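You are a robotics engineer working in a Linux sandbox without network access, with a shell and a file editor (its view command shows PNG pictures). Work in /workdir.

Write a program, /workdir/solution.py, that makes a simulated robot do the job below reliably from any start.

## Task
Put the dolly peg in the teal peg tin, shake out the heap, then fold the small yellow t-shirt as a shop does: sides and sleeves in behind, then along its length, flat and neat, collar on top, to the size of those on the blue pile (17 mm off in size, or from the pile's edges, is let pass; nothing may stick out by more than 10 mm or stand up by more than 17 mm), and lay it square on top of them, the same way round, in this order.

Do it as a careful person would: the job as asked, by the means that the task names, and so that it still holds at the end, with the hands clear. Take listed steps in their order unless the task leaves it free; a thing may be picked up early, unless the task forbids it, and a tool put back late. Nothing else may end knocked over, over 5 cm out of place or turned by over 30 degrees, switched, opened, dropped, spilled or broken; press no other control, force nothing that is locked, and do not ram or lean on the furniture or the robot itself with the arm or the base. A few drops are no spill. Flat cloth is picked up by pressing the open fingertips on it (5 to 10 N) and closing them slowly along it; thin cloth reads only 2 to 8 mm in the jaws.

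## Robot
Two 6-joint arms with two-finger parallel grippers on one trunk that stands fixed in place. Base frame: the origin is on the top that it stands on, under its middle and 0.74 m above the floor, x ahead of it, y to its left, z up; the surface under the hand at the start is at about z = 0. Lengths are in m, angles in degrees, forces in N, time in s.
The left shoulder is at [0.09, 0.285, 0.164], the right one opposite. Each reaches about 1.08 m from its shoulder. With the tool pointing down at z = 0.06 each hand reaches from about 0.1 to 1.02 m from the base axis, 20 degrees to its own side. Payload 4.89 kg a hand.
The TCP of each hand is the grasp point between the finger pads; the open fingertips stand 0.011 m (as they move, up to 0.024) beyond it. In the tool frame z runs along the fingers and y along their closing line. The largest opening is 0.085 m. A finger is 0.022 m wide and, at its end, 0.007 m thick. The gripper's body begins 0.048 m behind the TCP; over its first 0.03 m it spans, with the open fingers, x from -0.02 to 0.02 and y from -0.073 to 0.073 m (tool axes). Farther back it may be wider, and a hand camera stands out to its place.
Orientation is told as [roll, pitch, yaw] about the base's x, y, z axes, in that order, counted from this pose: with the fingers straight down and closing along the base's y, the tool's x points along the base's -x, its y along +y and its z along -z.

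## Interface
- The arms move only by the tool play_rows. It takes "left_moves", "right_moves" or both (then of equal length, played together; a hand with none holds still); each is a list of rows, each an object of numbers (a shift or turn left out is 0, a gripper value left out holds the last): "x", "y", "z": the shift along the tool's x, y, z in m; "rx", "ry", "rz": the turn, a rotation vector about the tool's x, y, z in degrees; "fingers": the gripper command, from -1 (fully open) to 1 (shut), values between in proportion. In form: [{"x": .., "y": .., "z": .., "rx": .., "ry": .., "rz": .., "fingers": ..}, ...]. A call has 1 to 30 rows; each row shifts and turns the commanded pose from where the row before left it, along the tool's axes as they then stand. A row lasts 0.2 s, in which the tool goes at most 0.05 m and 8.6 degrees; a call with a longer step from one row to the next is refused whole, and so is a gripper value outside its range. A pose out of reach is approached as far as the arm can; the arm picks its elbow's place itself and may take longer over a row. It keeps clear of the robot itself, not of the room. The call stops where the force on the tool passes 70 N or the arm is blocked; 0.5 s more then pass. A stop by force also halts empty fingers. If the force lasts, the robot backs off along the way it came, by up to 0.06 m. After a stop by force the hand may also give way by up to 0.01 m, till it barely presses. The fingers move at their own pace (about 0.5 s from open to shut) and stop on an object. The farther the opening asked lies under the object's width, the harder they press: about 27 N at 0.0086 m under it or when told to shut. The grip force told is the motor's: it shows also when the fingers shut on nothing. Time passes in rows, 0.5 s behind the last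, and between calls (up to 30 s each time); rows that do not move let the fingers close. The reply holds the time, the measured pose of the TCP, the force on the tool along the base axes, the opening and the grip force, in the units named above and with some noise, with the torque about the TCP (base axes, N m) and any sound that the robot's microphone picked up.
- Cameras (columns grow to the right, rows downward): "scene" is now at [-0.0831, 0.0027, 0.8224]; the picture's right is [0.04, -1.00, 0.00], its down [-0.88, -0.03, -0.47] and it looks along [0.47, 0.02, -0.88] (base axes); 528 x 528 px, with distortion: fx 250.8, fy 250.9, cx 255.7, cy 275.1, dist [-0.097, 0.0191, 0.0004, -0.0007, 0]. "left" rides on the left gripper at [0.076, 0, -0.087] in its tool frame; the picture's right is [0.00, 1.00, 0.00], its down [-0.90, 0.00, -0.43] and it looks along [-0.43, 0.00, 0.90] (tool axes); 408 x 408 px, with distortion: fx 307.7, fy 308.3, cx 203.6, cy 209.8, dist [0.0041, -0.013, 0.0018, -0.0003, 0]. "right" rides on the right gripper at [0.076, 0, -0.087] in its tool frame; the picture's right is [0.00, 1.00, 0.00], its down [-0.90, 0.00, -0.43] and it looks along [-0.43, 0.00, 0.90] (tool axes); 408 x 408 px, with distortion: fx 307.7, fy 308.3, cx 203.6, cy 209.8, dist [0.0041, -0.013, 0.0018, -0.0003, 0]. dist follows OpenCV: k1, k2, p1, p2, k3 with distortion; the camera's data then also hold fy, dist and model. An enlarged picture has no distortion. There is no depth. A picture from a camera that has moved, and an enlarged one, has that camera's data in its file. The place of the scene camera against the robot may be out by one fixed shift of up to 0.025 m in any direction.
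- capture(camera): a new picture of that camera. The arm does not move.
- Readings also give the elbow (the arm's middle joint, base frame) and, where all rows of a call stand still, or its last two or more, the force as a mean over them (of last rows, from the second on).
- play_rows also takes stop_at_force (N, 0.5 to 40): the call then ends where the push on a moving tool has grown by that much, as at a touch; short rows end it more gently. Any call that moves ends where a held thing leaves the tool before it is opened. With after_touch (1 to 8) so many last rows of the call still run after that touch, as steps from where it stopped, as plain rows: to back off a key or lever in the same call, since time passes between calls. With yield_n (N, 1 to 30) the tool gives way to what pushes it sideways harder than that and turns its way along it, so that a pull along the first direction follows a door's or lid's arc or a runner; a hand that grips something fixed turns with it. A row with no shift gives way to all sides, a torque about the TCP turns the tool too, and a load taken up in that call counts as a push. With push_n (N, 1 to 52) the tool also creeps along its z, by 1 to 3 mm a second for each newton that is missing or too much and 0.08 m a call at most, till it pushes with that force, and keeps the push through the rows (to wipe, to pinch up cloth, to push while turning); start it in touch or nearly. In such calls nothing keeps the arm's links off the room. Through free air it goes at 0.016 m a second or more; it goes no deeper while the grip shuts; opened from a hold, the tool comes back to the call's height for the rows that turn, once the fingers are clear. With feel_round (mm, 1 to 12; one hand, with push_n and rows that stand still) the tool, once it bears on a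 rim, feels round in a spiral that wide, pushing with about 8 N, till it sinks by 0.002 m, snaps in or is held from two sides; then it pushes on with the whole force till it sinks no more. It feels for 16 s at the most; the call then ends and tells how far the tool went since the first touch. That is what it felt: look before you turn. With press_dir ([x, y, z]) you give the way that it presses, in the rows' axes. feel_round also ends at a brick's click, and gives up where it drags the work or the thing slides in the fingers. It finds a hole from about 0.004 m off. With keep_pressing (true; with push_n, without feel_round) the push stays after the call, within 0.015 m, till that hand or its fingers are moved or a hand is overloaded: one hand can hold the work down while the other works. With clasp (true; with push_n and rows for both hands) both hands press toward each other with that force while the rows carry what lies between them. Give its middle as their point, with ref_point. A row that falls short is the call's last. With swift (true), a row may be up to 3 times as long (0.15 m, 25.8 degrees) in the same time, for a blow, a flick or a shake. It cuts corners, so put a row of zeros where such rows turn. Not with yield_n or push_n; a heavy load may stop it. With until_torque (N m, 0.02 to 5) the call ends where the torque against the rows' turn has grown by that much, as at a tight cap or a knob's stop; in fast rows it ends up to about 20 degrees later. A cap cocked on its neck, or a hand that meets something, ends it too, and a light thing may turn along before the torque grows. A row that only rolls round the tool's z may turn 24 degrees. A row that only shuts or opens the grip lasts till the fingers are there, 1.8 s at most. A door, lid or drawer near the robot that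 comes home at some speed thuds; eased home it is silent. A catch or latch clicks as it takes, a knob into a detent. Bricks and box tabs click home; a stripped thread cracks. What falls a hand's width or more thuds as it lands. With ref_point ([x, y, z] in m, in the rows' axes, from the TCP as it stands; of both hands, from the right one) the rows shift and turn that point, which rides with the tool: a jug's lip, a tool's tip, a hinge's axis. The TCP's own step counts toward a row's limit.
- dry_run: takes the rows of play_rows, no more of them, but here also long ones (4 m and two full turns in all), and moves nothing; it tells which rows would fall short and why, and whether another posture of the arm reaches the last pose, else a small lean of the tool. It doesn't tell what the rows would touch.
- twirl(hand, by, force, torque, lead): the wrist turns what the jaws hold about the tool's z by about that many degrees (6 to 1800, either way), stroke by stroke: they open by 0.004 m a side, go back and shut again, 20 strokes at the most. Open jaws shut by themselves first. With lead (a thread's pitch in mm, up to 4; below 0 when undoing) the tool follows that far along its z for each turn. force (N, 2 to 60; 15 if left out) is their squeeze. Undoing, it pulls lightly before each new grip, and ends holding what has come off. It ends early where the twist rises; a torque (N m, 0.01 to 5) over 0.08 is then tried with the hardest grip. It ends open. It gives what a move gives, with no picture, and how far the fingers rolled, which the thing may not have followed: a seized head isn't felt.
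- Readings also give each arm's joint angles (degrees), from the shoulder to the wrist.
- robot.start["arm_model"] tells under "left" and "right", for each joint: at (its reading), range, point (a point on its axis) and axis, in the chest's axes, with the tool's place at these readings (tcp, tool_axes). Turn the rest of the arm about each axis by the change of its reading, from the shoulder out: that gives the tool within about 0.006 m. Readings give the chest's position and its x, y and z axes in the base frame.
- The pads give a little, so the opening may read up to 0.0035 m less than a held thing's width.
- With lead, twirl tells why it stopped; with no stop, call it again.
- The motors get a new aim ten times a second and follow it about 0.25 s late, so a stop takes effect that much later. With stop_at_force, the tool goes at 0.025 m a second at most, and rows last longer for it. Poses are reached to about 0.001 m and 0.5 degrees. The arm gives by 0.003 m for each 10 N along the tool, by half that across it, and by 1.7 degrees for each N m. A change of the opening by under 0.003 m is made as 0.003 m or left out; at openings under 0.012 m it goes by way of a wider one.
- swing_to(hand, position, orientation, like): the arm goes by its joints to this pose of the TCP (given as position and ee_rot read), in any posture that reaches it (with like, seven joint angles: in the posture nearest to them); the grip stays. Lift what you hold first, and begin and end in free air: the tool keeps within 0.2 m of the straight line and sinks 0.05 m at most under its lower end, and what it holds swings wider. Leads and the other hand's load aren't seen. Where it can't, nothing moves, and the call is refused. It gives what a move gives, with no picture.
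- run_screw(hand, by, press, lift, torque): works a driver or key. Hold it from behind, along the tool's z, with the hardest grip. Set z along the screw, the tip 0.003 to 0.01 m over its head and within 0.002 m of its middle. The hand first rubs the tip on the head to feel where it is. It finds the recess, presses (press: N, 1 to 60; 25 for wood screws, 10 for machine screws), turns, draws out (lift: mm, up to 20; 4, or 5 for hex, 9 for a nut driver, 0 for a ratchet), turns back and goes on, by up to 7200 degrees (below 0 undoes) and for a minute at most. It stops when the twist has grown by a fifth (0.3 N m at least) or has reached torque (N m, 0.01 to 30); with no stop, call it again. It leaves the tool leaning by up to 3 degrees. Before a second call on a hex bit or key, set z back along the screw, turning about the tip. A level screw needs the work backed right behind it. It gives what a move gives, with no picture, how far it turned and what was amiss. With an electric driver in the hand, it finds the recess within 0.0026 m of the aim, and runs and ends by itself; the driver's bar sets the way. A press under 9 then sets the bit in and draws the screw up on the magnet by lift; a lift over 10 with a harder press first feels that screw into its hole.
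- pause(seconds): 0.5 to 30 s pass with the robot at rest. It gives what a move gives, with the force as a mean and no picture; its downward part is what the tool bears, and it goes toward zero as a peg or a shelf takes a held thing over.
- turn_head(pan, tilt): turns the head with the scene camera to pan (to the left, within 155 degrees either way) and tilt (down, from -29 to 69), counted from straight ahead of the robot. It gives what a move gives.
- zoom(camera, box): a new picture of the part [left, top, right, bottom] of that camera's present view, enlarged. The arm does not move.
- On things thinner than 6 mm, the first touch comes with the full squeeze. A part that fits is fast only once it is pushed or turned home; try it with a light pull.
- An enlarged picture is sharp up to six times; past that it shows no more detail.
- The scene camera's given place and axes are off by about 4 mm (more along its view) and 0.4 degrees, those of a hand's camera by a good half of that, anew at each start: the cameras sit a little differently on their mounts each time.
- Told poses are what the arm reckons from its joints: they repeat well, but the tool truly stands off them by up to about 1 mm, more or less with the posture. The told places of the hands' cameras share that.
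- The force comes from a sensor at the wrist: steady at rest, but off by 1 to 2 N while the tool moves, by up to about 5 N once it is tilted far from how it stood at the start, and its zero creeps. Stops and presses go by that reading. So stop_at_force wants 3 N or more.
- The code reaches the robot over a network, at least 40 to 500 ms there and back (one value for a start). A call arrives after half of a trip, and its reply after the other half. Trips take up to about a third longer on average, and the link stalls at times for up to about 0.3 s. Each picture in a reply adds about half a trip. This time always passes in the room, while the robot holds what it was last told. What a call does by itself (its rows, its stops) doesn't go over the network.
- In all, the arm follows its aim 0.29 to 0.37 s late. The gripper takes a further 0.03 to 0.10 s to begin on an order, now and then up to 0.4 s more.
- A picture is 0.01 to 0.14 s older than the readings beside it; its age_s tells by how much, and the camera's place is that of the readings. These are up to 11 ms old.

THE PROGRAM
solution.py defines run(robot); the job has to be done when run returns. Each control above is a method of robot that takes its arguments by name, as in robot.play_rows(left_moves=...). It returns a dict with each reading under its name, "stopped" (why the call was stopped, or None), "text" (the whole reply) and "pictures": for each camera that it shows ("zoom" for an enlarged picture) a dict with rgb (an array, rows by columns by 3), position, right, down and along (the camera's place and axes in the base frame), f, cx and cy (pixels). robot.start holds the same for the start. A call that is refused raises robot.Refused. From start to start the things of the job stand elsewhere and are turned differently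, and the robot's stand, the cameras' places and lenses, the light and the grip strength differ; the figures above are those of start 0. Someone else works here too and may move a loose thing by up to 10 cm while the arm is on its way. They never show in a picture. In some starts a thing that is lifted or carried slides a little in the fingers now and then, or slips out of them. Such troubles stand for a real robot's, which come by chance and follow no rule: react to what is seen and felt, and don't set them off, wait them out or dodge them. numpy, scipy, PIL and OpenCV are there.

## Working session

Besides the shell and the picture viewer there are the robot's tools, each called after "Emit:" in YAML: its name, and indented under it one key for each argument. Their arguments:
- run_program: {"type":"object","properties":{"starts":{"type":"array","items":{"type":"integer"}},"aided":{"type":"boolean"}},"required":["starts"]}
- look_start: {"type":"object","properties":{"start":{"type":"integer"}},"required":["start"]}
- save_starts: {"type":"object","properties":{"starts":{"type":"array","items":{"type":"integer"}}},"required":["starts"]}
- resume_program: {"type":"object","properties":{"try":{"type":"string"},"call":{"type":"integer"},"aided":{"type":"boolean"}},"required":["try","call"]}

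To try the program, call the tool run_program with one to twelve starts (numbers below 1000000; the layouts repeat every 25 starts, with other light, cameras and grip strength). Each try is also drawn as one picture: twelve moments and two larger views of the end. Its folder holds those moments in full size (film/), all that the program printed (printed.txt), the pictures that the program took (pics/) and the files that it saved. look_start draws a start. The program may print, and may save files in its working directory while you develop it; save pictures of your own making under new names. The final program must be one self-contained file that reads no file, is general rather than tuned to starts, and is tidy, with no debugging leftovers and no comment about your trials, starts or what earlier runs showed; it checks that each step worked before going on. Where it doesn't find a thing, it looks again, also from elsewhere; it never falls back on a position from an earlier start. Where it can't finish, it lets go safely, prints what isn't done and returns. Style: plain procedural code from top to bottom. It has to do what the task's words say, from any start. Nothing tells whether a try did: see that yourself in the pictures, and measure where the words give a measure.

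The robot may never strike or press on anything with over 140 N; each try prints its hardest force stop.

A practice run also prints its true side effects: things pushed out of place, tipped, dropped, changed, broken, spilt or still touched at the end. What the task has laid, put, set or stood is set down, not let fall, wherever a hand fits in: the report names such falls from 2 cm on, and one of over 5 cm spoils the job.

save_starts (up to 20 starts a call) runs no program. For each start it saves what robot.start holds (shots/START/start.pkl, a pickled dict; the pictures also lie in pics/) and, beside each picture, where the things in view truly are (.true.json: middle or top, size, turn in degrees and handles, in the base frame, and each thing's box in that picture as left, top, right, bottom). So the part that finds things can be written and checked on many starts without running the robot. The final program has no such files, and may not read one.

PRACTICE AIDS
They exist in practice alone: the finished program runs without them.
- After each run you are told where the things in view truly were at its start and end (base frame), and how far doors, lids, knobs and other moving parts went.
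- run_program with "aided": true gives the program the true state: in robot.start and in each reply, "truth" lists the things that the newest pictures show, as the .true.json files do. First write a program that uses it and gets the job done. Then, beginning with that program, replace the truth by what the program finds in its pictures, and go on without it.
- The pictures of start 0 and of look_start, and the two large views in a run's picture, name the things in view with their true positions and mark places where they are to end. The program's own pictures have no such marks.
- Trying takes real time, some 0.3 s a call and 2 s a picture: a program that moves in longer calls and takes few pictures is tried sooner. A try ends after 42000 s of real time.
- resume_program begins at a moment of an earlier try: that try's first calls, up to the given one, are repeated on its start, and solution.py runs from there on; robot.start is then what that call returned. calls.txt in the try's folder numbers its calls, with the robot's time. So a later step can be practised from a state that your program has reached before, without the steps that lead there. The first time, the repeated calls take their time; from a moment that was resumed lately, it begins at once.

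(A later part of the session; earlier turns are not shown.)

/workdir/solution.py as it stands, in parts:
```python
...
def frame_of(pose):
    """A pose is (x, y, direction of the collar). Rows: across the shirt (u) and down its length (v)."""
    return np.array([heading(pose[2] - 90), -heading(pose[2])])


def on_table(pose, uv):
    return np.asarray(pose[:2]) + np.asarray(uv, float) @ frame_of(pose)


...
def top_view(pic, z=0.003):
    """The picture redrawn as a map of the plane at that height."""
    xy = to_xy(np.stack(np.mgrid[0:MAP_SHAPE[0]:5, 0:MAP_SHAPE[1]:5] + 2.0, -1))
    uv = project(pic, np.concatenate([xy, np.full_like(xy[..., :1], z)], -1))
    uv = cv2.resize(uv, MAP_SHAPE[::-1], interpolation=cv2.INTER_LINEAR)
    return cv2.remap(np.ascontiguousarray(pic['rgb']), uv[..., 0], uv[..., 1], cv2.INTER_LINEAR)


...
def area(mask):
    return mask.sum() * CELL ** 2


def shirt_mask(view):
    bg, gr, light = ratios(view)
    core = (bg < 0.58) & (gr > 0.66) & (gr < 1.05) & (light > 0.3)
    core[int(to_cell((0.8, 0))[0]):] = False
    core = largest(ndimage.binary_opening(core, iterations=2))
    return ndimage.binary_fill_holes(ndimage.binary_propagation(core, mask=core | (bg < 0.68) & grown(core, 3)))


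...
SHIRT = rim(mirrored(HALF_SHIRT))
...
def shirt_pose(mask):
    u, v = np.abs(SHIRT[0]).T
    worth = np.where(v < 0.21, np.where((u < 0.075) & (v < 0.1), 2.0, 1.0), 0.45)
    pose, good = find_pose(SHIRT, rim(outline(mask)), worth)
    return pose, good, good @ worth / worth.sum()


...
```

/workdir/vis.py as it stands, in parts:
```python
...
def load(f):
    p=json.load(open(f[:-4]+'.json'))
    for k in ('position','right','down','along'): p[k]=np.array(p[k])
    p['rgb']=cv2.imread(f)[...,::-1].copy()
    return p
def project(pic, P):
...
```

```bash
cd /workdir; grep GRID runs/016_start0/log.txt; grep WHY runs/016_start0/log.txt | cut -c1-200 | head -12; python3 - <<'EOF'
import json,glob
out=[]
for k in range(25):
    f=glob.glob(f'shots/{k}/pics/*scene*.true.json')[0]
    t=json.load(open(f)); t=t if isinstance(t,list) else t.get('things',t)
    b=max([x for x in t if 'blue' in x['name']],key=lambda x:x['centre'][2])
    out.append((b['centre'][0],b['centre'][1],b['yaw']))
print(sorted(out,key=lambda o:o[1]))
EOF
```

```text
GRID ry 90 y -0.25 0.07 lx  10 rrr rrr Brr rrr rrr rrr
GRID ry 90 y -0.25 0.07 lx   0 rrr rrr rrr rrr rrr rrr
GRID ry 90 y -0.25 0.07 lx -15 rrr rrr rrr rrr rrr rrr
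GRID ry 90 y -0.25 0.07 lx -30 rrr rrr rrr rrr rrr rrr
GRID ry 90 y -0.25 0.07 lx -45 rrr rrr rrr rrr rrr rrr
GRID ry 90 y -0.25 0.055 lx  10 Brr B## B## r## rr# rr#
GRID ry 90 y -0.25 0.055 lx   0 Brr B## r## r## rr# rr#
GRID ry 90 y -0.25 0.055 lx -15 Brr B## B## r## rr# rr#
GRID ry 90 y -0.25 0.055 lx -30 Brr B## B## B## rr# rr#
GRID ry 90 y -0.25 0.055 lx -45 r## B## B## B## r## rr#
GRID ry 90 y -0.23 0.07 lx  10 rrr ### B## r## r## rr#
GRID ry 90 y -0.23 0.07 lx   0 ### ### r## r## r## rr#
GRID ry 90 y -0.23 0.07 lx -15 rrr ### r## r## r## rr#
GRID ry 90 y -0.23 0.07 lx -30 ### ### ### r## r## r##
GRID ry 90 y -0.23 0.07 lx -45 ### ### ### ### r## r##
GRID ry -90 y -0.25 0.07 lx  10 rrr rrr Brr rrr rrr rrr
GRID ry -90 y -0.25 0.07 lx   0 rrr rrr rrr rrr rrr rrr
GRID ry -90 y -0.25 0.07 lx -15 rrr rrr rrr rrr rrr rrr
GRID ry -90 y -0.25 0.07 lx -30 rrr rrr rrr rrr rrr rrr
GRID ry -90 y -0.25 0.07 lx -45 rrr rrr rrr rrr rrr rrr
GRID ry -90 y -0.25 0.055 lx  10 l## B## r## r## rr# rr#
GRID ry -90 y -0.25 0.055 lx   0 Brr B## r## r## rr# rr#
GRID ry -90 y -0.25 0.055 lx -15 Brr B## B## r## rr# rr#
GRID ry -90 y -0.25 0.055 lx -30 Brr B## B## r## rr# rr#
GRID ry -90 y -0.25 0.055 lx -45 ### B## ### B## r## rr#
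GRID ry -90 y -0.23 0.07 lx  10 ### ### B## r## r## rr#
GRID ry -90 y -0.23 0.07 lx   0 ### ### r## r## r## rr#
GRID ry -90 y -0.23 0.07 lx -15 rrr ### r## r## r## rr#
GRID ry -90 y -0.23 0.07 lx -30 ### ### ### r## r## r##
GRID ry -90 y -0.23 0.07 lx -45 ### ### ### ### r## r##
WHY 90 -0.25 10 -25 right hand would fall short: row 2 (row 2: the arm would meet the robot's body; short by 0.051 m and 0.0 degrees; no clear posture reaches the last pose from here)
WHY 90 -0.25 10 -30 right hand would fall short: row 2 (row 2: the arm would meet the robot's body; short by 0.035 m and 0.0 degrees; no clear posture reaches the last pose from here)
WHY 90 -0.25 10 -35 right hand would fall short: row 2 (row 2: the arm would meet the robot's body; short by 0.027 m and 0.0 degrees; no clear posture reaches the last pose from here)
WHY 90 -0.25 10 -40 right hand would fall short: row 2 (row 2: the arm would meet the robot's body; short by 0.026 m and 0.0 degrees; no clear posture reaches the last pose from here)
WHY 90 -0.25 10 -45 right hand would fall short: row 2 (row 2: the arm would meet the robot's body; short by 0.023 m and 0.0 degrees; no clear posture reaches the last pose from here; it does with the
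WHY 90 -0.25 10 -50 right hand would fall short: row 1, 2 (row 1: the arm would meet the other arm; short by 0.005 m and 1.0 degrees; no clear posture reaches the last pose from here; it does with the
WHY 90 -0.25 0 -25 right hand would fall short: row 2 (row 2: the arm would meet the robot's body; short by 0.05 m and 0.0 degrees; no clear posture reaches the last pose from here)
WHY 90 -0.25 0 -30 right hand would fall short: row 2 (row 2: the arm would meet the robot's body; short by 0.027 m and 0.0 degrees; no clear posture reaches the last pose from here)
WHY 90 -0.25 0 -35 right hand would fall short: row 2 (row 2: the arm would meet the robot's body; short by 0.026 m and 0.0 degrees; no clear posture reaches the last pose from here)
WHY 90 -0.25 0 -40 right hand would fall short: row 2 (row 2: the arm would meet the robot's body; short by 0.024 m and 0.0 degrees; no clear posture reaches the last pose from here)
WHY 90 -0.25 0 -45 right hand would fall short: row 2 (row 2: the arm would meet the robot's body; short by 0.02 m and 0.0 degrees; no clear posture reaches the last pose from here; it does with the t
WHY 90 -0.25 0 -50 right hand would fall short: row 1, 2 (row 1: the arm would meet the other arm; short by 0.004 m and 1.0 degrees; no clear posture reaches the last pose from here; it does with the Traceback (most recent call last):
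  File "<stdin>", line 6, in <module>
ValueError: max() iterable argument is empty
```

```bash
cd /workdir; python3 - <<'EOF'
import json,glob,numpy as np
out=[]
for k in range(25):
    f=glob.glob(f'shots/{k}/pics/*scene*.true.json')[0]
    t=json.load(open(f))
    if k==0: print(json.dumps(t)[:1500])
    t=t if isinstance(t,list) else t.get('things',t)
    bs=[x for x in t if 'blue' in x['name']]
    if not bs: print(k,'none'); continue
    b=max(bs,key=lambda x:x['centre'][2])
    a=np.radians(b['yaw']+90)
    out.append((k,round(b['centre'][0]-0.1145*np.cos(a),3),round(b['centre'][1]-0.1145*np.sin(a),3),b['yaw'],b['centre'][2]))
for o in sorted(out,key=lambda o:o[2]): print(o)
EOF
```

```text
{"time_s": 0.0, "things": [{"name": "dolly peg", "centre": [0.024, -0.074, 0.008], "size": [0.099, 0.016, 0.016], "yaw": 3.0, "tilt": 0, "foot_top_z": [0.0, 0.016], "box": [281, 351, 288, 385]}, {"name": "tin", "top": [0.031, -0.22, 0.004], "size": [0.129, 0.069], "yaw": -91.0}, {"name": "small yellow t-shirt", "centre": [0.165, 0.209, 0.033], "corners": [[0.072, 0.27, 0.01], [0.149, 0.099, 0.008], [0.251, 0.136, 0.028], [0.184, 0.298, 0.007]], "top_z": 0.111, "own_corners": [[0.097, 0.209, 0.001], [0.156, 0.211, 0.001], [0.199, 0.11, 0.001], [0.11, 0.287, 0.001]], "lies_open": 0.19, "neck": [0.254, 0.203, 0.008], "box": [175, 293, 233, 350]}, {"name": "ironing basket", "centre": [0.435, 0.408, 0.023], "size": [0.245, 0.205, 0.045], "yaw": -1.0, "tilt": 0, "foot_top_z": [0.0, 0.045], "box": [121, 220, 189, 280]}, {"name": "folded blue t-shirt", "centre": [0.211, -0.188, 0.031], "size": [0.189, 0.229, 0.021], "yaw": -87.0, "tilt": 0, "foot_top_z": [0.021, 0.042], "box": [289, 279, 350, 344]}, {"name": "folded blue t-shirt", "centre": [0.222, -0.183, 0.01], "size": [0.189, 0.229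, 0.021], "yaw": -90.0, "tilt": 0, "foot_top_z": [-0.002, 0.022], "box": [288, 281, 298, 341]}]}
1 none
3 none
4 none
12 none
13 none
14 none
16 none
17 none
18 none
19 none
22 none
23 none
24 none
(10, np.float64(0.105), np.float64(-0.239), -88.0, 0.031)
(15, np.float64(0.108), np.float64(-0.234), -89.0, 0.031)
(5, np.float64(0.111), np.float64(-0.233), -88.0, 0.031)
(11, np.float64(0.11), np.float64(-0.227), -80.0, 0.031)
(7, np.float64(0.108), np.float64(-0.22), -86.0, 0.031)
(8, np.float64(0.107), np.float64(-0.215), -92.0, 0.031)
(6, np.float64(0.107), np.float64(-0.208), -89.0, 0.031)
(21, np.float64(0.102), np.float64(-0.201), -90.0, 0.031)
(20, np.float64(0.111), np.float64(-0.199), -89.0, 0.031)
(0, np.float64(0.097), np.float64(-0.194), -87.0, 0.031)
(2, np.float64(0.102), np.float64(-0.191), -93.0, 0.031)
(9, np.float64(0.108), np.float64(-0.188), -86.0, 0.031)
```

```bash
cd /workdir; ls runs/014_start1/pics | head -30; cat vis.py | head -30; cat mock.py | head -80; cat tmp/t.py
```

```text
000_left.json
000_left.png
000_right.json
000_right.png
000_scene.json
000_scene.png
002_right.json
002_right.png
010_left.json
010_left.png
017_left.json
017_left.png
028_left.json
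028_left.png
029_zoom.json
029_zoom.png
035_zoom.json
035_zoom.png
039_left.json
039_left.png
040_zoom.json
040_zoom.png
046_zoom.json
046_zoom.png
050_left.json
050_left.png
051_zoom.json
051_zoom.png
057_zoom.json
057_zoom.png
import json, cv2, numpy as np
def load(f):
    p=json.load(open(f[:-4]+'.json'))
    for k in ('position','right','down','along'): p[k]=np.array(p[k])
    p['rgb']=cv2.imread(f)[...,::-1].copy()
    return p
def project(pic, P):
    d = np.asarray(P, float) - pic['position']
    z = d @ pic['along']
    x, y = d @ pic['right'] / z, d @ pic['down'] / z
    if pic.get('dist') is not None:
        k1, k2, p1, p2, k3 = pic['dist']
        r2 = x * x + y * y
        s = 1 + r2 * (k1 + r2 * (k2 + r2 * k3))
        x, y = x * s + 2 * p1 * x * y + p2 * (r2 + 2 * x * x), y * s + p1 * (r2 + 2 * y * y) + 2 * p2 * x * y
    return np.stack([pic['cx'] + pic['f'] * x, pic['cy'] + pic.get('fy', pic['f']) * y], -1)
def ortho(pic,x0,x1,y0,y1,z=0.,res=0.001,grid=0):
    xs=np.arange(x1,x0,-res); ys=np.arange(y1,y0,-res)
    X,Y=np.meshgrid(xs,ys,indexing='ij')
    uv=project(pic,np.stack([X,Y,np.full_like(X,z)],-1)).astype(np.float32)
    im=cv2.remap(pic['rgb'],uv[...,0],uv[...,1],cv2.INTER_CUBIC)[...,::-1].copy()
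    if grid:
        for x in np.arange(np.ceil(x0/grid)*grid,x1,grid):
            for y in np.arange(np.ceil(y0/grid)*grid,y1,grid):
                cv2.drawMarker(im,(int(round((y1-y)/res)),int(round((x1-x)/res))),(0,0,255),cv2.MARKER_CROSS,5,1)
            cv2.putText(im,'%.2f'%x,(0,int((x1-x)/res)),0,0.4,(255,0,0),1)
        for y in np.arange(np.ceil(y0/grid)*grid,y1,grid): cv2.putText(im,'%.2f'%y,(int((y1-y)/res),10),0,0.4,(255,0,0),1)
    return im
"""Kinematics-only stand-in: checks reach and row limits, draws scripted top views."""
import numpy as np, cv2, pickle, sys
from scipy.spatial.transform import Rotation as Rot
R0=np.diag([-1.,1,-1])
def arm(hand,p,R):
    s=1 if hand=='left' else -1
    W=p-0.242*R[:,2]-np.array([0.06,0.42*s,0.164])
    rho=np.hypot(W[0],W[1])
    if rho<0.135: return None
    a=np.arctan2(W[1],W[0])+s*np.arcsin(0.127/rho)
    u=np.array([np.cos(a),np.sin(a),0]); n=np.array([-u[1],u[0],0])
    ax=np.cross(R[:,2],n); ax/=np.linalg.norm(ax)
    P=W-0.1*ax
    return np.hypot(P@u,P[2]), np.degrees(a)
class Mock:
    class Refused(Exception): pass
    def __init__(s,k,maps):
        s.start=pickle.load(open(f'shots/{k}/start.pkl','rb'))
        import json
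        s.truth=json.load(open(f'shots/{k}/pics/000_scene.true.json'))['things']; s.start['truth']=s.truth
        s.p={h:np.array(s.start[h+'_position']) for h in ('left','right')}
        s.R={h:R0.copy() for h in s.p}; s.w={h:0.085 for h in s.p}; s.t=0; s.maps=maps; s.i=0; s.bad=0
    def reply(s,**kw):
        r=dict(stopped=None,text='',time_s=s.t,pictures={},truth=s.truth)
        for h in s.p:
            r[h+'_position']=[round(float(v),4) for v in s.p[h]]; r[h+'_ee_rot']=list(map(float,Rot.from_matrix(s.R[h]@R0).as_euler('xyz',degrees=True)))
            r[h+'_grip_width']=max(s.w[h],0.003); r[h+'_ft_force']=[0,0,0]; r[h+'_finger_force']=25.
        r.update(kw); return r
    def play_rows(s,left_moves=None,right_moves=None,**kw):
        rows={h:v for h,v in (('left',left_moves),('right',right_moves)) if v}
        n={len(v) for v in rows.values()}; assert len(n)==1 and max(n)<=30,n
        k=3 if kw.get('swift') else 1; opened=False; worst={}
        for i in range(max(n)):
            for h,v in rows.items():
                r=v[i]; assert all(type(x) in (float,int) for x in r.values()),r
                d=np.array([r.get(c,0) for c in 'xyz']); w=np.array([r.get('r'+c,0) for c in 'xyz'])
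                assert np.linalg.norm(d)<=0.05*k+1e-9 and np.linalg.norm(w)<=(24 if abs(w[0])+abs(w[1])<1e-9 else 8.6*k)+1e-9,r
                s.p[h]=s.p[h]+s.R[h]@d; s.R[h]=s.R[h]@Rot.from_rotvec(w,degrees=True).as_matrix()
                if 'fingers' in r:
                    new=(1-r['fingers'])/2*0.085; opened|=s.w[h]<0.002 and new>0.01; s.w[h]=new
                a=arm(h,s.p[h],s.R[h])
                if a is None or a[0]>0.81 or a[0]<0.13: worst[h]=('REACH',h,s.p[h].round(3),a)
                elif abs((np.degrees(np.arctan2(-s.R[h][1,0],-s.R[h][0,0]))-a[1]+180)%360-180)>165 and s.R[h][2,2]<-0.6: worst[h+'j']=('J6',h,s.p[h].round(3),a)
            Wl,Wr=(s.p[h]-0.242*s.R[h][:,2] for h in ('left','right'))
            if (Wl-Wr)[1]<0.1 and np.linalg.norm((Wl-Wr)[:2])<0.22 or (Wl-Wr)[1]<-0.1: worst['x']=('ARMS',s.p['left'].round(2),s.p['right'].round(2))
        for v in worst.values(): print('!!',round(s.t,1),*v); s.bad+=1
        s.t+=0.2*max(n)+0.8; s.i+=opened
        return s.reply()
    def dry_run(s,**kw): return dict(text='every row is in reach',stopped=None,pictures={})
    def pause(s,seconds): s.t+=seconds; return s.reply()
    def turn_head(s,**kw): return s.reply()
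    def cam(s,c):
        if c=='scene': return dict(s.start['pictures']['scene'])
        R=s.R[c]
        return dict(position=s.p[c]+R@[0.076,0,-0.087],right=R@[0,1,0],down=R@[-0.9025,0,-0.4307],along=R@[-0.4307,0,0.9025],f=307.7,cx=203.6,cy=209.8)
    def draw(s,p,n=408):
        v,u=np.mgrid[0:n,0:n]; d=p['along']+((u-p['cx'])/p['f'])[...,None]*p['right']+((v-p['cy'])/p['f'])[...,None]*p['down']
        X=p['position']+d*(-p['position'][2]/np.minimum(d[...,2],-1e-3))[...,None]
        m=s.maps[min(s.i,len(s.maps)-1)]
        p['rgb']=cv2.remap(m,((X[...,1]+0.75)/0.0015).astype('f4'),((X[...,0]+0.12)/0.0015).astype('f4'),1); return p
    def capture(s,camera):
        p=s.cam(camera); return s.reply(pictures={camera:p if camera=='scene' and s.i==0 else s.draw(p,528 if camera=='scene' else 408)})
    def zoom(s,camera,box):
        p=s.cam(camera); n=528 if camera=='scene' else 408; k=n/(box[2]-box[0]); p.pop('dist',None); p.pop('fy',None)
        p.update(f=p['f']*k,cx=(p['cx']-box[0])*k,cy=(p['cy']-box[1])*k); return s.reply(pictures={'zoom':s.draw(p,n)})
def poly_map(poly):
    m=np.full((680,950,3),200,np.uint8)
    cv2.fillPoly(m,[((np.array(poly)-[-0.12,-0.75])/0.0015)[:,::-1].astype(np.int32)],(210,160,60)); return m
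def saved(f): return np.ascontiguousarray(cv2.imread(f)[::-1,::-1,::-1])
import sys,os; sys.path.insert(0,'/workdir'); os.chdir('/workdir')
from mock import *
import solution as S
os.chdir('tmp')
def scene(poly):
    m=poly_map(poly); m[566:]=40
    cv2.fillPoly(m,[((np.array([(0.11,-0.3),(0.34,-0.3),(0.34,-0.1),(0.11,-0.1)])-[-0.12,-0.75])/0.0015)[:,::-1].astype(np.int32)],(90,130,190))
    cv2.fillPoly(m,[((np.array([(0.35,0.28),(0.6,0.28),(0.6,0.5),(0.35,0.5)])-[-0.12,-0.75])/0.0015)[:,::-1].astype(np.int32)],(150,125,90))
    return m
T=S.mirrored(S.HALF_SHIRT); P=np.array([0.39,0.2,114])
def clip(lo,hi,vmax=1): return S.on_table(P,np.c_[np.clip(T[:,0],lo,hi),np.minimum(T[:,1],vmax)])
seq=[scene([(0.5,-0.27),(0.45,0.0),(0.6,0.02)]),scene([(0.5,-0.5),(0.45,-0.03),(0.6,-0.1)]),saved('../runs/010_start2/v03_c.png'),scene(clip(-1,1)),scene(clip(-1,1)),scene(clip(-.095,1)),scene(clip(-.095,.095)),scene(clip(-.095,.095,.23))]
sv=S.survey
def survey(robot,*a):
    robot.n+=1; robot.maps=[seq[min(robot.n,len(seq)-1)]]; return sv(robot,*a)
S.survey=survey
S.face_up=lambda pose: M.n==3
os.chdir('..')
for k in map(int,sys.argv[1:]):
    S.NOW['aim']={}
    M=Mock(k,seq[:1]); M.n=-1; os.chdir('tmp'); S.run(M); os.chdir('..'); print(k,M.t,M.bad)
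```

```bash
cd /workdir; cat > data14.py <<'EOF'
import glob,re,ast,pickle,numpy as np
from vis import load
D=[]
for k in range(12):
    d=f'runs/014_start{k}'
    L=open(d+'/log.txt').read().split('\n')
    T=[ast.literal_eval(l.split('TRUTH ')[1]) for i,l in enumerate(L) if l.startswith('   TRUTH') and L[i+1].startswith('FIT')]
    files=sorted(glob.glob(d+'/pics/*.png'))[3:]
    P=[]
    for i,f in enumerate(files):
        if f.endswith('left.png'):
            p=load(f)
            if abs(p['position'][1])<0.02:
                z=load(files[i+1]) if i+1<len(files) and 'zoom' in files[i+1] else None
                if z is not None and np.linalg.norm(z['position']-p['position'])>0.01: z=None
                P.append((p,z))
    print(k,len(T),len(P))
    for i,(t,(p,z)) in enumerate(zip(T,P)): D.append(dict(name=f'14.{k}.{i}',pic=p,zoom=z,truth=t))
pickle.dump(D,open('tmp/d14.pkl','wb'))
EOF
python3 data14.py; cat > tmp/parts.py <<'EOF'
import sys,os,pickle; sys.path.insert(0,'/workdir'); os.chdir('/workdir/tmp')
from solution import *
D=pickle.load(open('d14.pkl','rb'))
u,v=SHIRT[0].T
ims=[]
for d in D:
    view=top_view(d['pic']); mask=shirt_mask(view)
    if area(mask)<0.06: continue
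    pose,good,score=shirt_pose(mask)
    t=d['truth']; err=np.linalg.norm(on_table(pose,(0,0.012))-t['neck'][:2])
    own=np.array(t['own_corners'])[:,:2]; up=(own[2]-own[3])@frame_of(pose)[0]>0
    g=lambda m:good[m].mean()
    print(d['name'],'area %.3f open %.2f score %.2f neckerr %.3f up %d neck %.2f hem %.2f'%(area(mask),t['lies_open'],score,err,up,g((abs(u)<0.07)&(v<0.03)),g(v>0.425)),
      *['| sh %.2f sl %.2f fl %.2f'%(g((s*u>0.07)&(s*u<0.135)&(v<0.06)),g(s*u>0.16),g((s*u>0.15)&(v>0.2)&(v<0.4))) for s in (1,-1)])
    if err<0.03 and d['zoom'] is not None:
        uu,vv=np.meshgrid(np.arange(-0.085,0.085,0.0007),np.arange(-0.015,0.1,0.0007))
        xy=on_table(pose,np.stack([uu,vv],-1)); uv=project(d['zoom'],np.concatenate([xy,np.full_like(xy[...,:1],0.003)],-1))
        im=cv2.remap(d['zoom']['rgb'],uv[...,0],uv[...,1],cv2.INTER_CUBIC)[...,::-1].copy()
        cv2.putText(im,d['name']+(' F' if up else ' B'),(3,12),0,0.45,(0,0,255),1); ims.append(im)
while len(ims)%7: ims.append(ims[0]*0)
cv2.imwrite('a.png',np.vstack([np.hstack(ims[i:i+7]) for i in range(0,len(ims),7)]))
EOF
python3 tmp/parts.py
```

```text
0 5 6
1 6 7
2 4 5
3 6 7
4 5 8
5 5 6
6 5 6
7 6 7
8 4 5
9 5 6
10 5 6
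11 5 6
14.0.1 area 0.082 open 0.65 score 0.51 neckerr 0.350 up 1 neck 0.87 hem 0.00 | sh 0.73 sl 0.16 fl 0.00 | sh 0.86 sl 0.58 fl 0.86
14.0.2 area 0.096 open 0.67 score 0.34 neckerr 0.325 up 1 neck 0.69 hem 0.00 | sh 0.97 sl 0.52 fl 0.20 | sh 0.12 sl 0.01 fl 0.01
14.0.3 area 0.102 open 0.51 score 0.37 neckerr 0.327 up 0 neck 0.27 hem 0.23 | sh 0.89 sl 0.90 fl 0.44 | sh 0.00 sl 0.00 fl 0.31
14.0.4 area 0.074 open 0.50 score 0.28 neckerr 0.006 up 0 neck 0.27 hem 0.26 | sh 0.75 sl 0.75 fl 0.21 | sh 0.00 sl 0.00 fl 0.00
14.1.1 area 0.079 open 0.68 score 0.54 neckerr 0.246 up 1 neck 0.93 hem 0.00 | sh 0.54 sl 0.01 fl 0.00 | sh 0.93 sl 0.93 fl 0.79
14.1.2 area 0.099 open 0.71 score 0.32 neckerr 0.221 up 0 neck 0.00 hem 0.80 | sh 0.00 sl 0.51 fl 0.97 | sh 0.00 sl 0.00 fl 0.83
14.1.3 area 0.104 open 0.47 score 0.31 neckerr 0.157 up 0 neck 0.16 hem 0.00 | sh 0.65 sl 0.55 fl 0.00 | sh 0.10 sl 0.73 fl 0.04
14.1.4 area 0.068 open 0.39 score 0.28 neckerr 0.174 up 1 neck 0.39 hem 0.00 | sh 0.00 sl 0.00 fl 0.00 | sh 0.69 sl 0.77 fl 0.06
14.2.1 area 0.086 open 0.73 score 0.54 neckerr 0.269 up 0 neck 0.89 hem 0.01 | sh 0.80 sl 0.29 fl 0.00 | sh 0.82 sl 0.53 fl 0.88
14.2.2 area 0.106 open 0.80 score 0.38 neckerr 0.106 up 0 neck 0.00 hem 0.95 | sh 0.00 sl 0.14 fl 0.85 | sh 0.00 sl 0.58 fl 0.99
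14.2.3 area 0.118 open 0.69 score 0.37 neckerr 0.146 up 0 neck 0.00 hem 0.86 | sh 0.09 sl 0.22 fl 0.97 | sh 0.00 sl 0.34 fl 0.95
14.3.1 area 0.100 open 0.58 score 0.35 neckerr 0.118 up 1 neck 0.24 hem 0.00 | sh 0.85 sl 0.70 fl 0.48 | sh 0.22 sl 0.38 fl 0.01
14.3.2 area 0.088 open 0.69 score 0.35 neckerr 0.305 up 1 neck 0.81 hem 0.00 | sh 0.51 sl 0.03 fl 0.00 | sh 0.70 sl 0.14 fl 0.57
14.3.3 area 0.105 open 0.40 score 0.34 neckerr 0.131 up 1 neck 0.22 hem 0.61 | sh 0.00 sl 0.00 fl 0.23 | sh 0.94 sl 0.22 fl 0.96
14.3.5 area 0.095 open 0.77 score 0.52 neckerr 0.193 up 0 neck 0.86 hem 0.00 | sh 0.83 sl 0.45 fl 0.02 | sh 0.94 sl 0.68 fl 0.00
14.4.1 area 0.077 open 0.65 score 0.27 neckerr 0.232 up 1 neck 0.18 hem 0.04 | sh 0.98 sl 0.81 fl 0.34 | sh 0.00 sl 0.00 fl 0.00
14.4.2 area 0.095 open 0.79 score 0.60 neckerr 0.185 up 0 neck 0.86 hem 0.01 | sh 0.85 sl 0.73 fl 0.71 | sh 0.94 sl 0.53 fl 0.00
14.4.3 area 0.117 open 0.82 score 0.33 neckerr 0.060 up 0 neck 0.01 hem 0.42 | sh 0.54 sl 0.07 fl 0.56 | sh 0.03 sl 0.68 fl 0.84
14.4.4 area 0.122 open 0.84 score 0.41 neckerr 0.071 up 0 neck 0.09 hem 0.51 | sh 0.65 sl 0.13 fl 0.54 | sh 0.75 sl 0.62 fl 0.72
14.5.1 area 0.072 open 0.69 score 0.34 neckerr 0.212 up 1 neck 0.68 hem 0.00 | sh 0.60 sl 0.00 fl 0.00 | sh 0.58 sl 0.32 fl 0.66
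14.5.2 area 0.102 open 0.46 score 0.33 neckerr 0.081 up 0 neck 0.16 hem 0.00 | sh 0.97 sl 0.64 fl 0.00 | sh 0.08 sl 0.56 fl 0.04
14.5.3 area 0.067 open 0.72 score 0.30 neckerr 0.058 up 0 neck 0.32 hem 0.00 | sh 0.89 sl 0.92 fl 0.00 | sh 0.00 sl 0.03 fl 0.02
14.5.4 area 0.105 open 0.71 score 0.32 neckerr 0.111 up 0 neck 0.14 hem 0.00 | sh 0.71 sl 0.73 fl 0.45 | sh 0.17 sl 0.45 fl 0.01
14.6.1 area 0.085 open 0.69 score 0.50 neckerr 0.355 up 0 neck 0.92 hem 0.02 | sh 0.80 sl 0.21 fl 0.00 | sh 0.65 sl 0.37 fl 0.96
14.6.2 area 0.101 open 0.62 score 0.32 neckerr 0.309 up 0 neck 0.35 hem 0.08 | sh 0.00 sl 0.00 fl 0.12 | sh 0.96 sl 0.82 fl 0.28
14.6.3 area 0.090 open 0.78 score 0.48 neckerr 0.187 up 0 neck 0.88 hem 0.00 | sh 0.92 sl 0.35 fl 0.67 | sh 0.94 sl 0.20 fl 0.00
14.6.4 area 0.116 open 0.76 score 0.37 neckerr 0.123 up 0 neck 0.14 hem 0.20 | sh 0.34 sl 0.67 fl 0.18 | sh 0.70 sl 0.20 fl 0.69
14.7.1 area 0.103 open 0.62 score 0.35 neckerr 0.272 up 0 neck 0.27 hem 0.00 | sh 0.12 sl 0.46 fl 0.01 | sh 0.86 sl 0.71 fl 0.32
14.7.2 area 0.092 open 0.27 score 0.35 neckerr 0.172 up 1 neck 0.21 hem 0.22 | sh 0.00 sl 0.00 fl 0.11 | sh 0.96 sl 0.86 fl 0.54
14.7.5 area 0.092 open 0.50 score 0.32 neckerr 0.272 up 0 neck 0.24 hem 0.00 | sh 0.16 sl 0.23 fl 0.00 | sh 0.83 sl 0.80 fl 0.38
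14.8.1 area 0.083 open 0.70 score 0.53 neckerr 0.260 up 0 neck 0.91 hem 0.00 | sh 0.91 sl 0.18 fl 0.00 | sh 0.91 sl 0.57 fl 0.74
14.8.2 area 0.101 open 0.72 score 0.30 neckerr 0.121 up 0 neck 0.00 hem 0.88 | sh 0.00 sl 0.21 fl 0.98 | sh 0.00 sl 0.06 fl 0.89
14.8.3 area 0.105 open 0.55 score 0.38 neckerr 0.175 up 0 neck 0.90 hem 0.00 | sh 0.60 sl 0.00 fl 0.68 | sh 0.39 sl 0.00 fl 0.56
14.9.2 area 0.090 open 0.83 score 0.49 neckerr 0.433 up 0 neck 0.90 hem 0.09 | sh 0.94 sl 0.19 fl 0.00 | sh 0.85 sl 0.27 fl 0.79
14.9.3 area 0.123 open 0.76 score 0.49 neckerr 0.015 up 0 neck 0.69 hem 0.70 | sh 0.79 sl 0.22 fl 0.74 | sh 0.90 sl 0.17 fl 0.00
14.9.4 area 0.114 open 0.78 score 0.48 neckerr 0.016 up 0 neck 0.94 hem 0.70 | sh 0.67 sl 0.00 fl 0.95 | sh 0.84 sl 0.00 fl 0.02
14.10.1 area 0.080 open 0.78 score 0.55 neckerr 0.289 up 0 neck 0.79 hem 0.00 | sh 0.88 sl 0.20 fl 0.00 | sh 0.93 sl 0.75 fl 0.88
14.10.2 area 0.115 open 0.76 score 0.31 neckerr 0.029 up 0 neck 0.53 hem 0.00 | sh 0.01 sl 0.00 fl 0.49 | sh 0.67 sl 0.41 fl 0.40
14.10.3 area 0.112 open 0.60 score 0.34 neckerr 0.415 up 1 neck 0.00 hem 0.97 | sh 0.09 sl 0.34 fl 0.98 | sh 0.00 sl 0.03 fl 0.90
14.10.4 area 0.087 open 0.77 score 0.47 neckerr 0.299 up 0 neck 0.93 hem 0.06 | sh 0.34 sl 0.01 fl 0.00 | sh 0.98 sl 0.45 fl 0.95
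14.11.1 area 0.061 open 0.66 score 0.28 neckerr 0.238 up 1 neck 0.58 hem 0.00 | sh 0.60 sl 0.00 fl 0.00 | sh 0.85 sl 0.35 fl 0.04
14.11.2 area 0.098 open 0.81 score 0.61 neckerr 0.124 up 1 neck 0.82 hem 0.00 | sh 0.75 sl 0.59 fl 0.71 | sh 0.98 sl 0.81 fl 0.00
14.11.3 area 0.118 open 0.83 score 0.45 neckerr 0.026 up 0 neck 0.00 hem 0.93 | sh 0.00 sl 0.74 fl 0.97 | sh 0.00 sl 0.40 fl 0.89
14.11.4 area 0.124 open 0.79 score 0.38 neckerr 0.137 up 0 neck 0.00 hem 0.96 | sh 0.00 sl 0.18 fl 0.87 | sh 0.00 sl 0.52 fl 0.95
```

View /workdir/tmp/a.png

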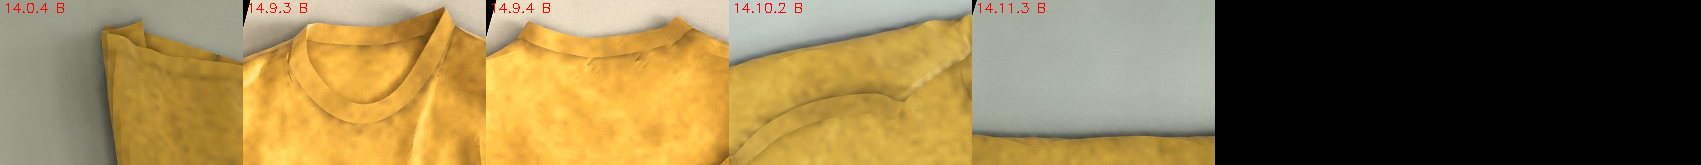

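```bash
cd /workdir; sed -i "s/and L\[i+1\].startswith('FIT')/and L[i+1].startswith(('FIT','target'))/" data14.py; python3 data14.py >/dev/null; python3 tmp/parts.py | awk '$9<0.04 || $7>0.39'
```

```text
14.0.1 area 0.082 open 0.56 score 0.51 neckerr 0.004 up 1 neck 0.87 hem 0.00 | sh 0.73 sl 0.16 fl 0.00 | sh 0.86 sl 0.58 fl 0.86
14.0.3 area 0.102 open 0.67 score 0.37 neckerr 0.021 up 0 neck 0.27 hem 0.23 | sh 0.89 sl 0.90 fl 0.44 | sh 0.00 sl 0.00 fl 0.31
14.1.1 area 0.079 open 0.54 score 0.54 neckerr 0.005 up 1 neck 0.93 hem 0.00 | sh 0.54 sl 0.01 fl 0.00 | sh 0.93 sl 0.93 fl 0.79
14.2.1 area 0.086 open 0.59 score 0.54 neckerr 0.005 up 0 neck 0.89 hem 0.01 | sh 0.80 sl 0.29 fl 0.00 | sh 0.82 sl 0.53 fl 0.88
14.3.5 area 0.095 open 0.64 score 0.52 neckerr 0.008 up 1 neck 0.86 hem 0.00 | sh 0.83 sl 0.45 fl 0.02 | sh 0.94 sl 0.68 fl 0.00
14.4.2 area 0.095 open 0.65 score 0.60 neckerr 0.010 up 1 neck 0.86 hem 0.01 | sh 0.85 sl 0.73 fl 0.71 | sh 0.94 sl 0.53 fl 0.00
14.4.4 area 0.122 open 0.82 score 0.41 neckerr 0.041 up 0 neck 0.09 hem 0.51 | sh 0.65 sl 0.13 fl 0.54 | sh 0.75 sl 0.62 fl 0.72
14.4.5 area 0.123 open 0.84 score 0.44 neckerr 0.051 up 0 neck 0.06 hem 0.96 | sh 0.00 sl 0.65 fl 0.98 | sh 0.43 sl 0.09 fl 0.91
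14.5.1 area 0.072 open 0.49 score 0.34 neckerr 0.006 up 1 neck 0.68 hem 0.00 | sh 0.60 sl 0.00 fl 0.00 | sh 0.58 sl 0.32 fl 0.66
14.5.5 area 0.105 open 0.71 score 0.67 neckerr 0.004 up 0 neck 0.77 hem 0.01 | sh 0.96 sl 0.94 fl 0.52 | sh 0.96 sl 0.82 fl 0.00
14.6.1 area 0.085 open 0.59 score 0.50 neckerr 0.003 up 0 neck 0.92 hem 0.02 | sh 0.80 sl 0.21 fl 0.00 | sh 0.65 sl 0.37 fl 0.96
14.6.3 area 0.090 open 0.62 score 0.48 neckerr 0.010 up 1 neck 0.88 hem 0.00 | sh 0.92 sl 0.35 fl 0.67 | sh 0.94 sl 0.20 fl 0.00
14.7.2 area 0.092 open 0.62 score 0.35 neckerr 0.021 up 0 neck 0.21 hem 0.22 | sh 0.00 sl 0.00 fl 0.11 | sh 0.96 sl 0.86 fl 0.54
14.7.6 area 0.073 open 0.50 score 0.36 neckerr 0.021 up 0 neck 0.69 hem 0.00 | sh 0.21 sl 0.00 fl 0.00 | sh 0.93 sl 0.69 fl 0.00
14.8.1 area 0.083 open 0.58 score 0.53 neckerr 0.006 up 0 neck 0.91 hem 0.00 | sh 0.91 sl 0.18 fl 0.00 | sh 0.91 sl 0.57 fl 0.74
14.8.3 area 0.105 open 0.72 score 0.38 neckerr 0.002 up 0 neck 0.90 hem 0.00 | sh 0.60 sl 0.00 fl 0.68 | sh 0.39 sl 0.00 fl 0.56
14.9.2 area 0.090 open 0.63 score 0.49 neckerr 0.005 up 0 neck 0.90 hem 0.09 | sh 0.94 sl 0.19 fl 0.00 | sh 0.85 sl 0.27 fl 0.79
14.9.3 area 0.123 open 0.83 score 0.49 neckerr 0.006 up 1 neck 0.69 hem 0.70 | sh 0.79 sl 0.22 fl 0.74 | sh 0.90 sl 0.17 fl 0.00
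14.9.4 area 0.114 open 0.76 score 0.48 neckerr 0.005 up 0 neck 0.94 hem 0.70 | sh 0.67 sl 0.00 fl 0.95 | sh 0.84 sl 0.00 fl 0.02
14.9.5 area 0.116 open 0.78 score 0.48 neckerr 0.009 up 0 neck 0.86 hem 0.53 | sh 0.84 sl 0.19 fl 0.82 | sh 0.79 sl 0.00 fl 0.01
14.10.1 area 0.080 open 0.55 score 0.55 neckerr 0.009 up 0 neck 0.79 hem 0.00 | sh 0.88 sl 0.20 fl 0.00 | sh 0.93 sl 0.75 fl 0.88
14.10.4 area 0.087 open 0.60 score 0.47 neckerr 0.008 up 0 neck 0.93 hem 0.06 | sh 0.34 sl 0.01 fl 0.00 | sh 0.98 sl 0.45 fl 0.95
14.11.2 area 0.098 open 0.66 score 0.61 neckerr 0.013 up 0 neck 0.82 hem 0.00 | sh 0.75 sl 0.59 fl 0.71 | sh 0.98 sl 0.81 fl 0.00
14.11.3 area 0.118 open 0.81 score 0.45 neckerr 0.133 up 1 neck 0.00 hem 0.93 | sh 0.00 sl 0.74 fl 0.97 | sh 0.00 sl 0.40 fl 0.89
14.11.5 area 0.118 open 0.79 score 0.40 neckerr 0.139 up 0 neck 0.00 hem 0.90 | sh 0.00 sl 0.32 fl 0.92 | sh 0.00 sl 0.56 fl 0.80
```

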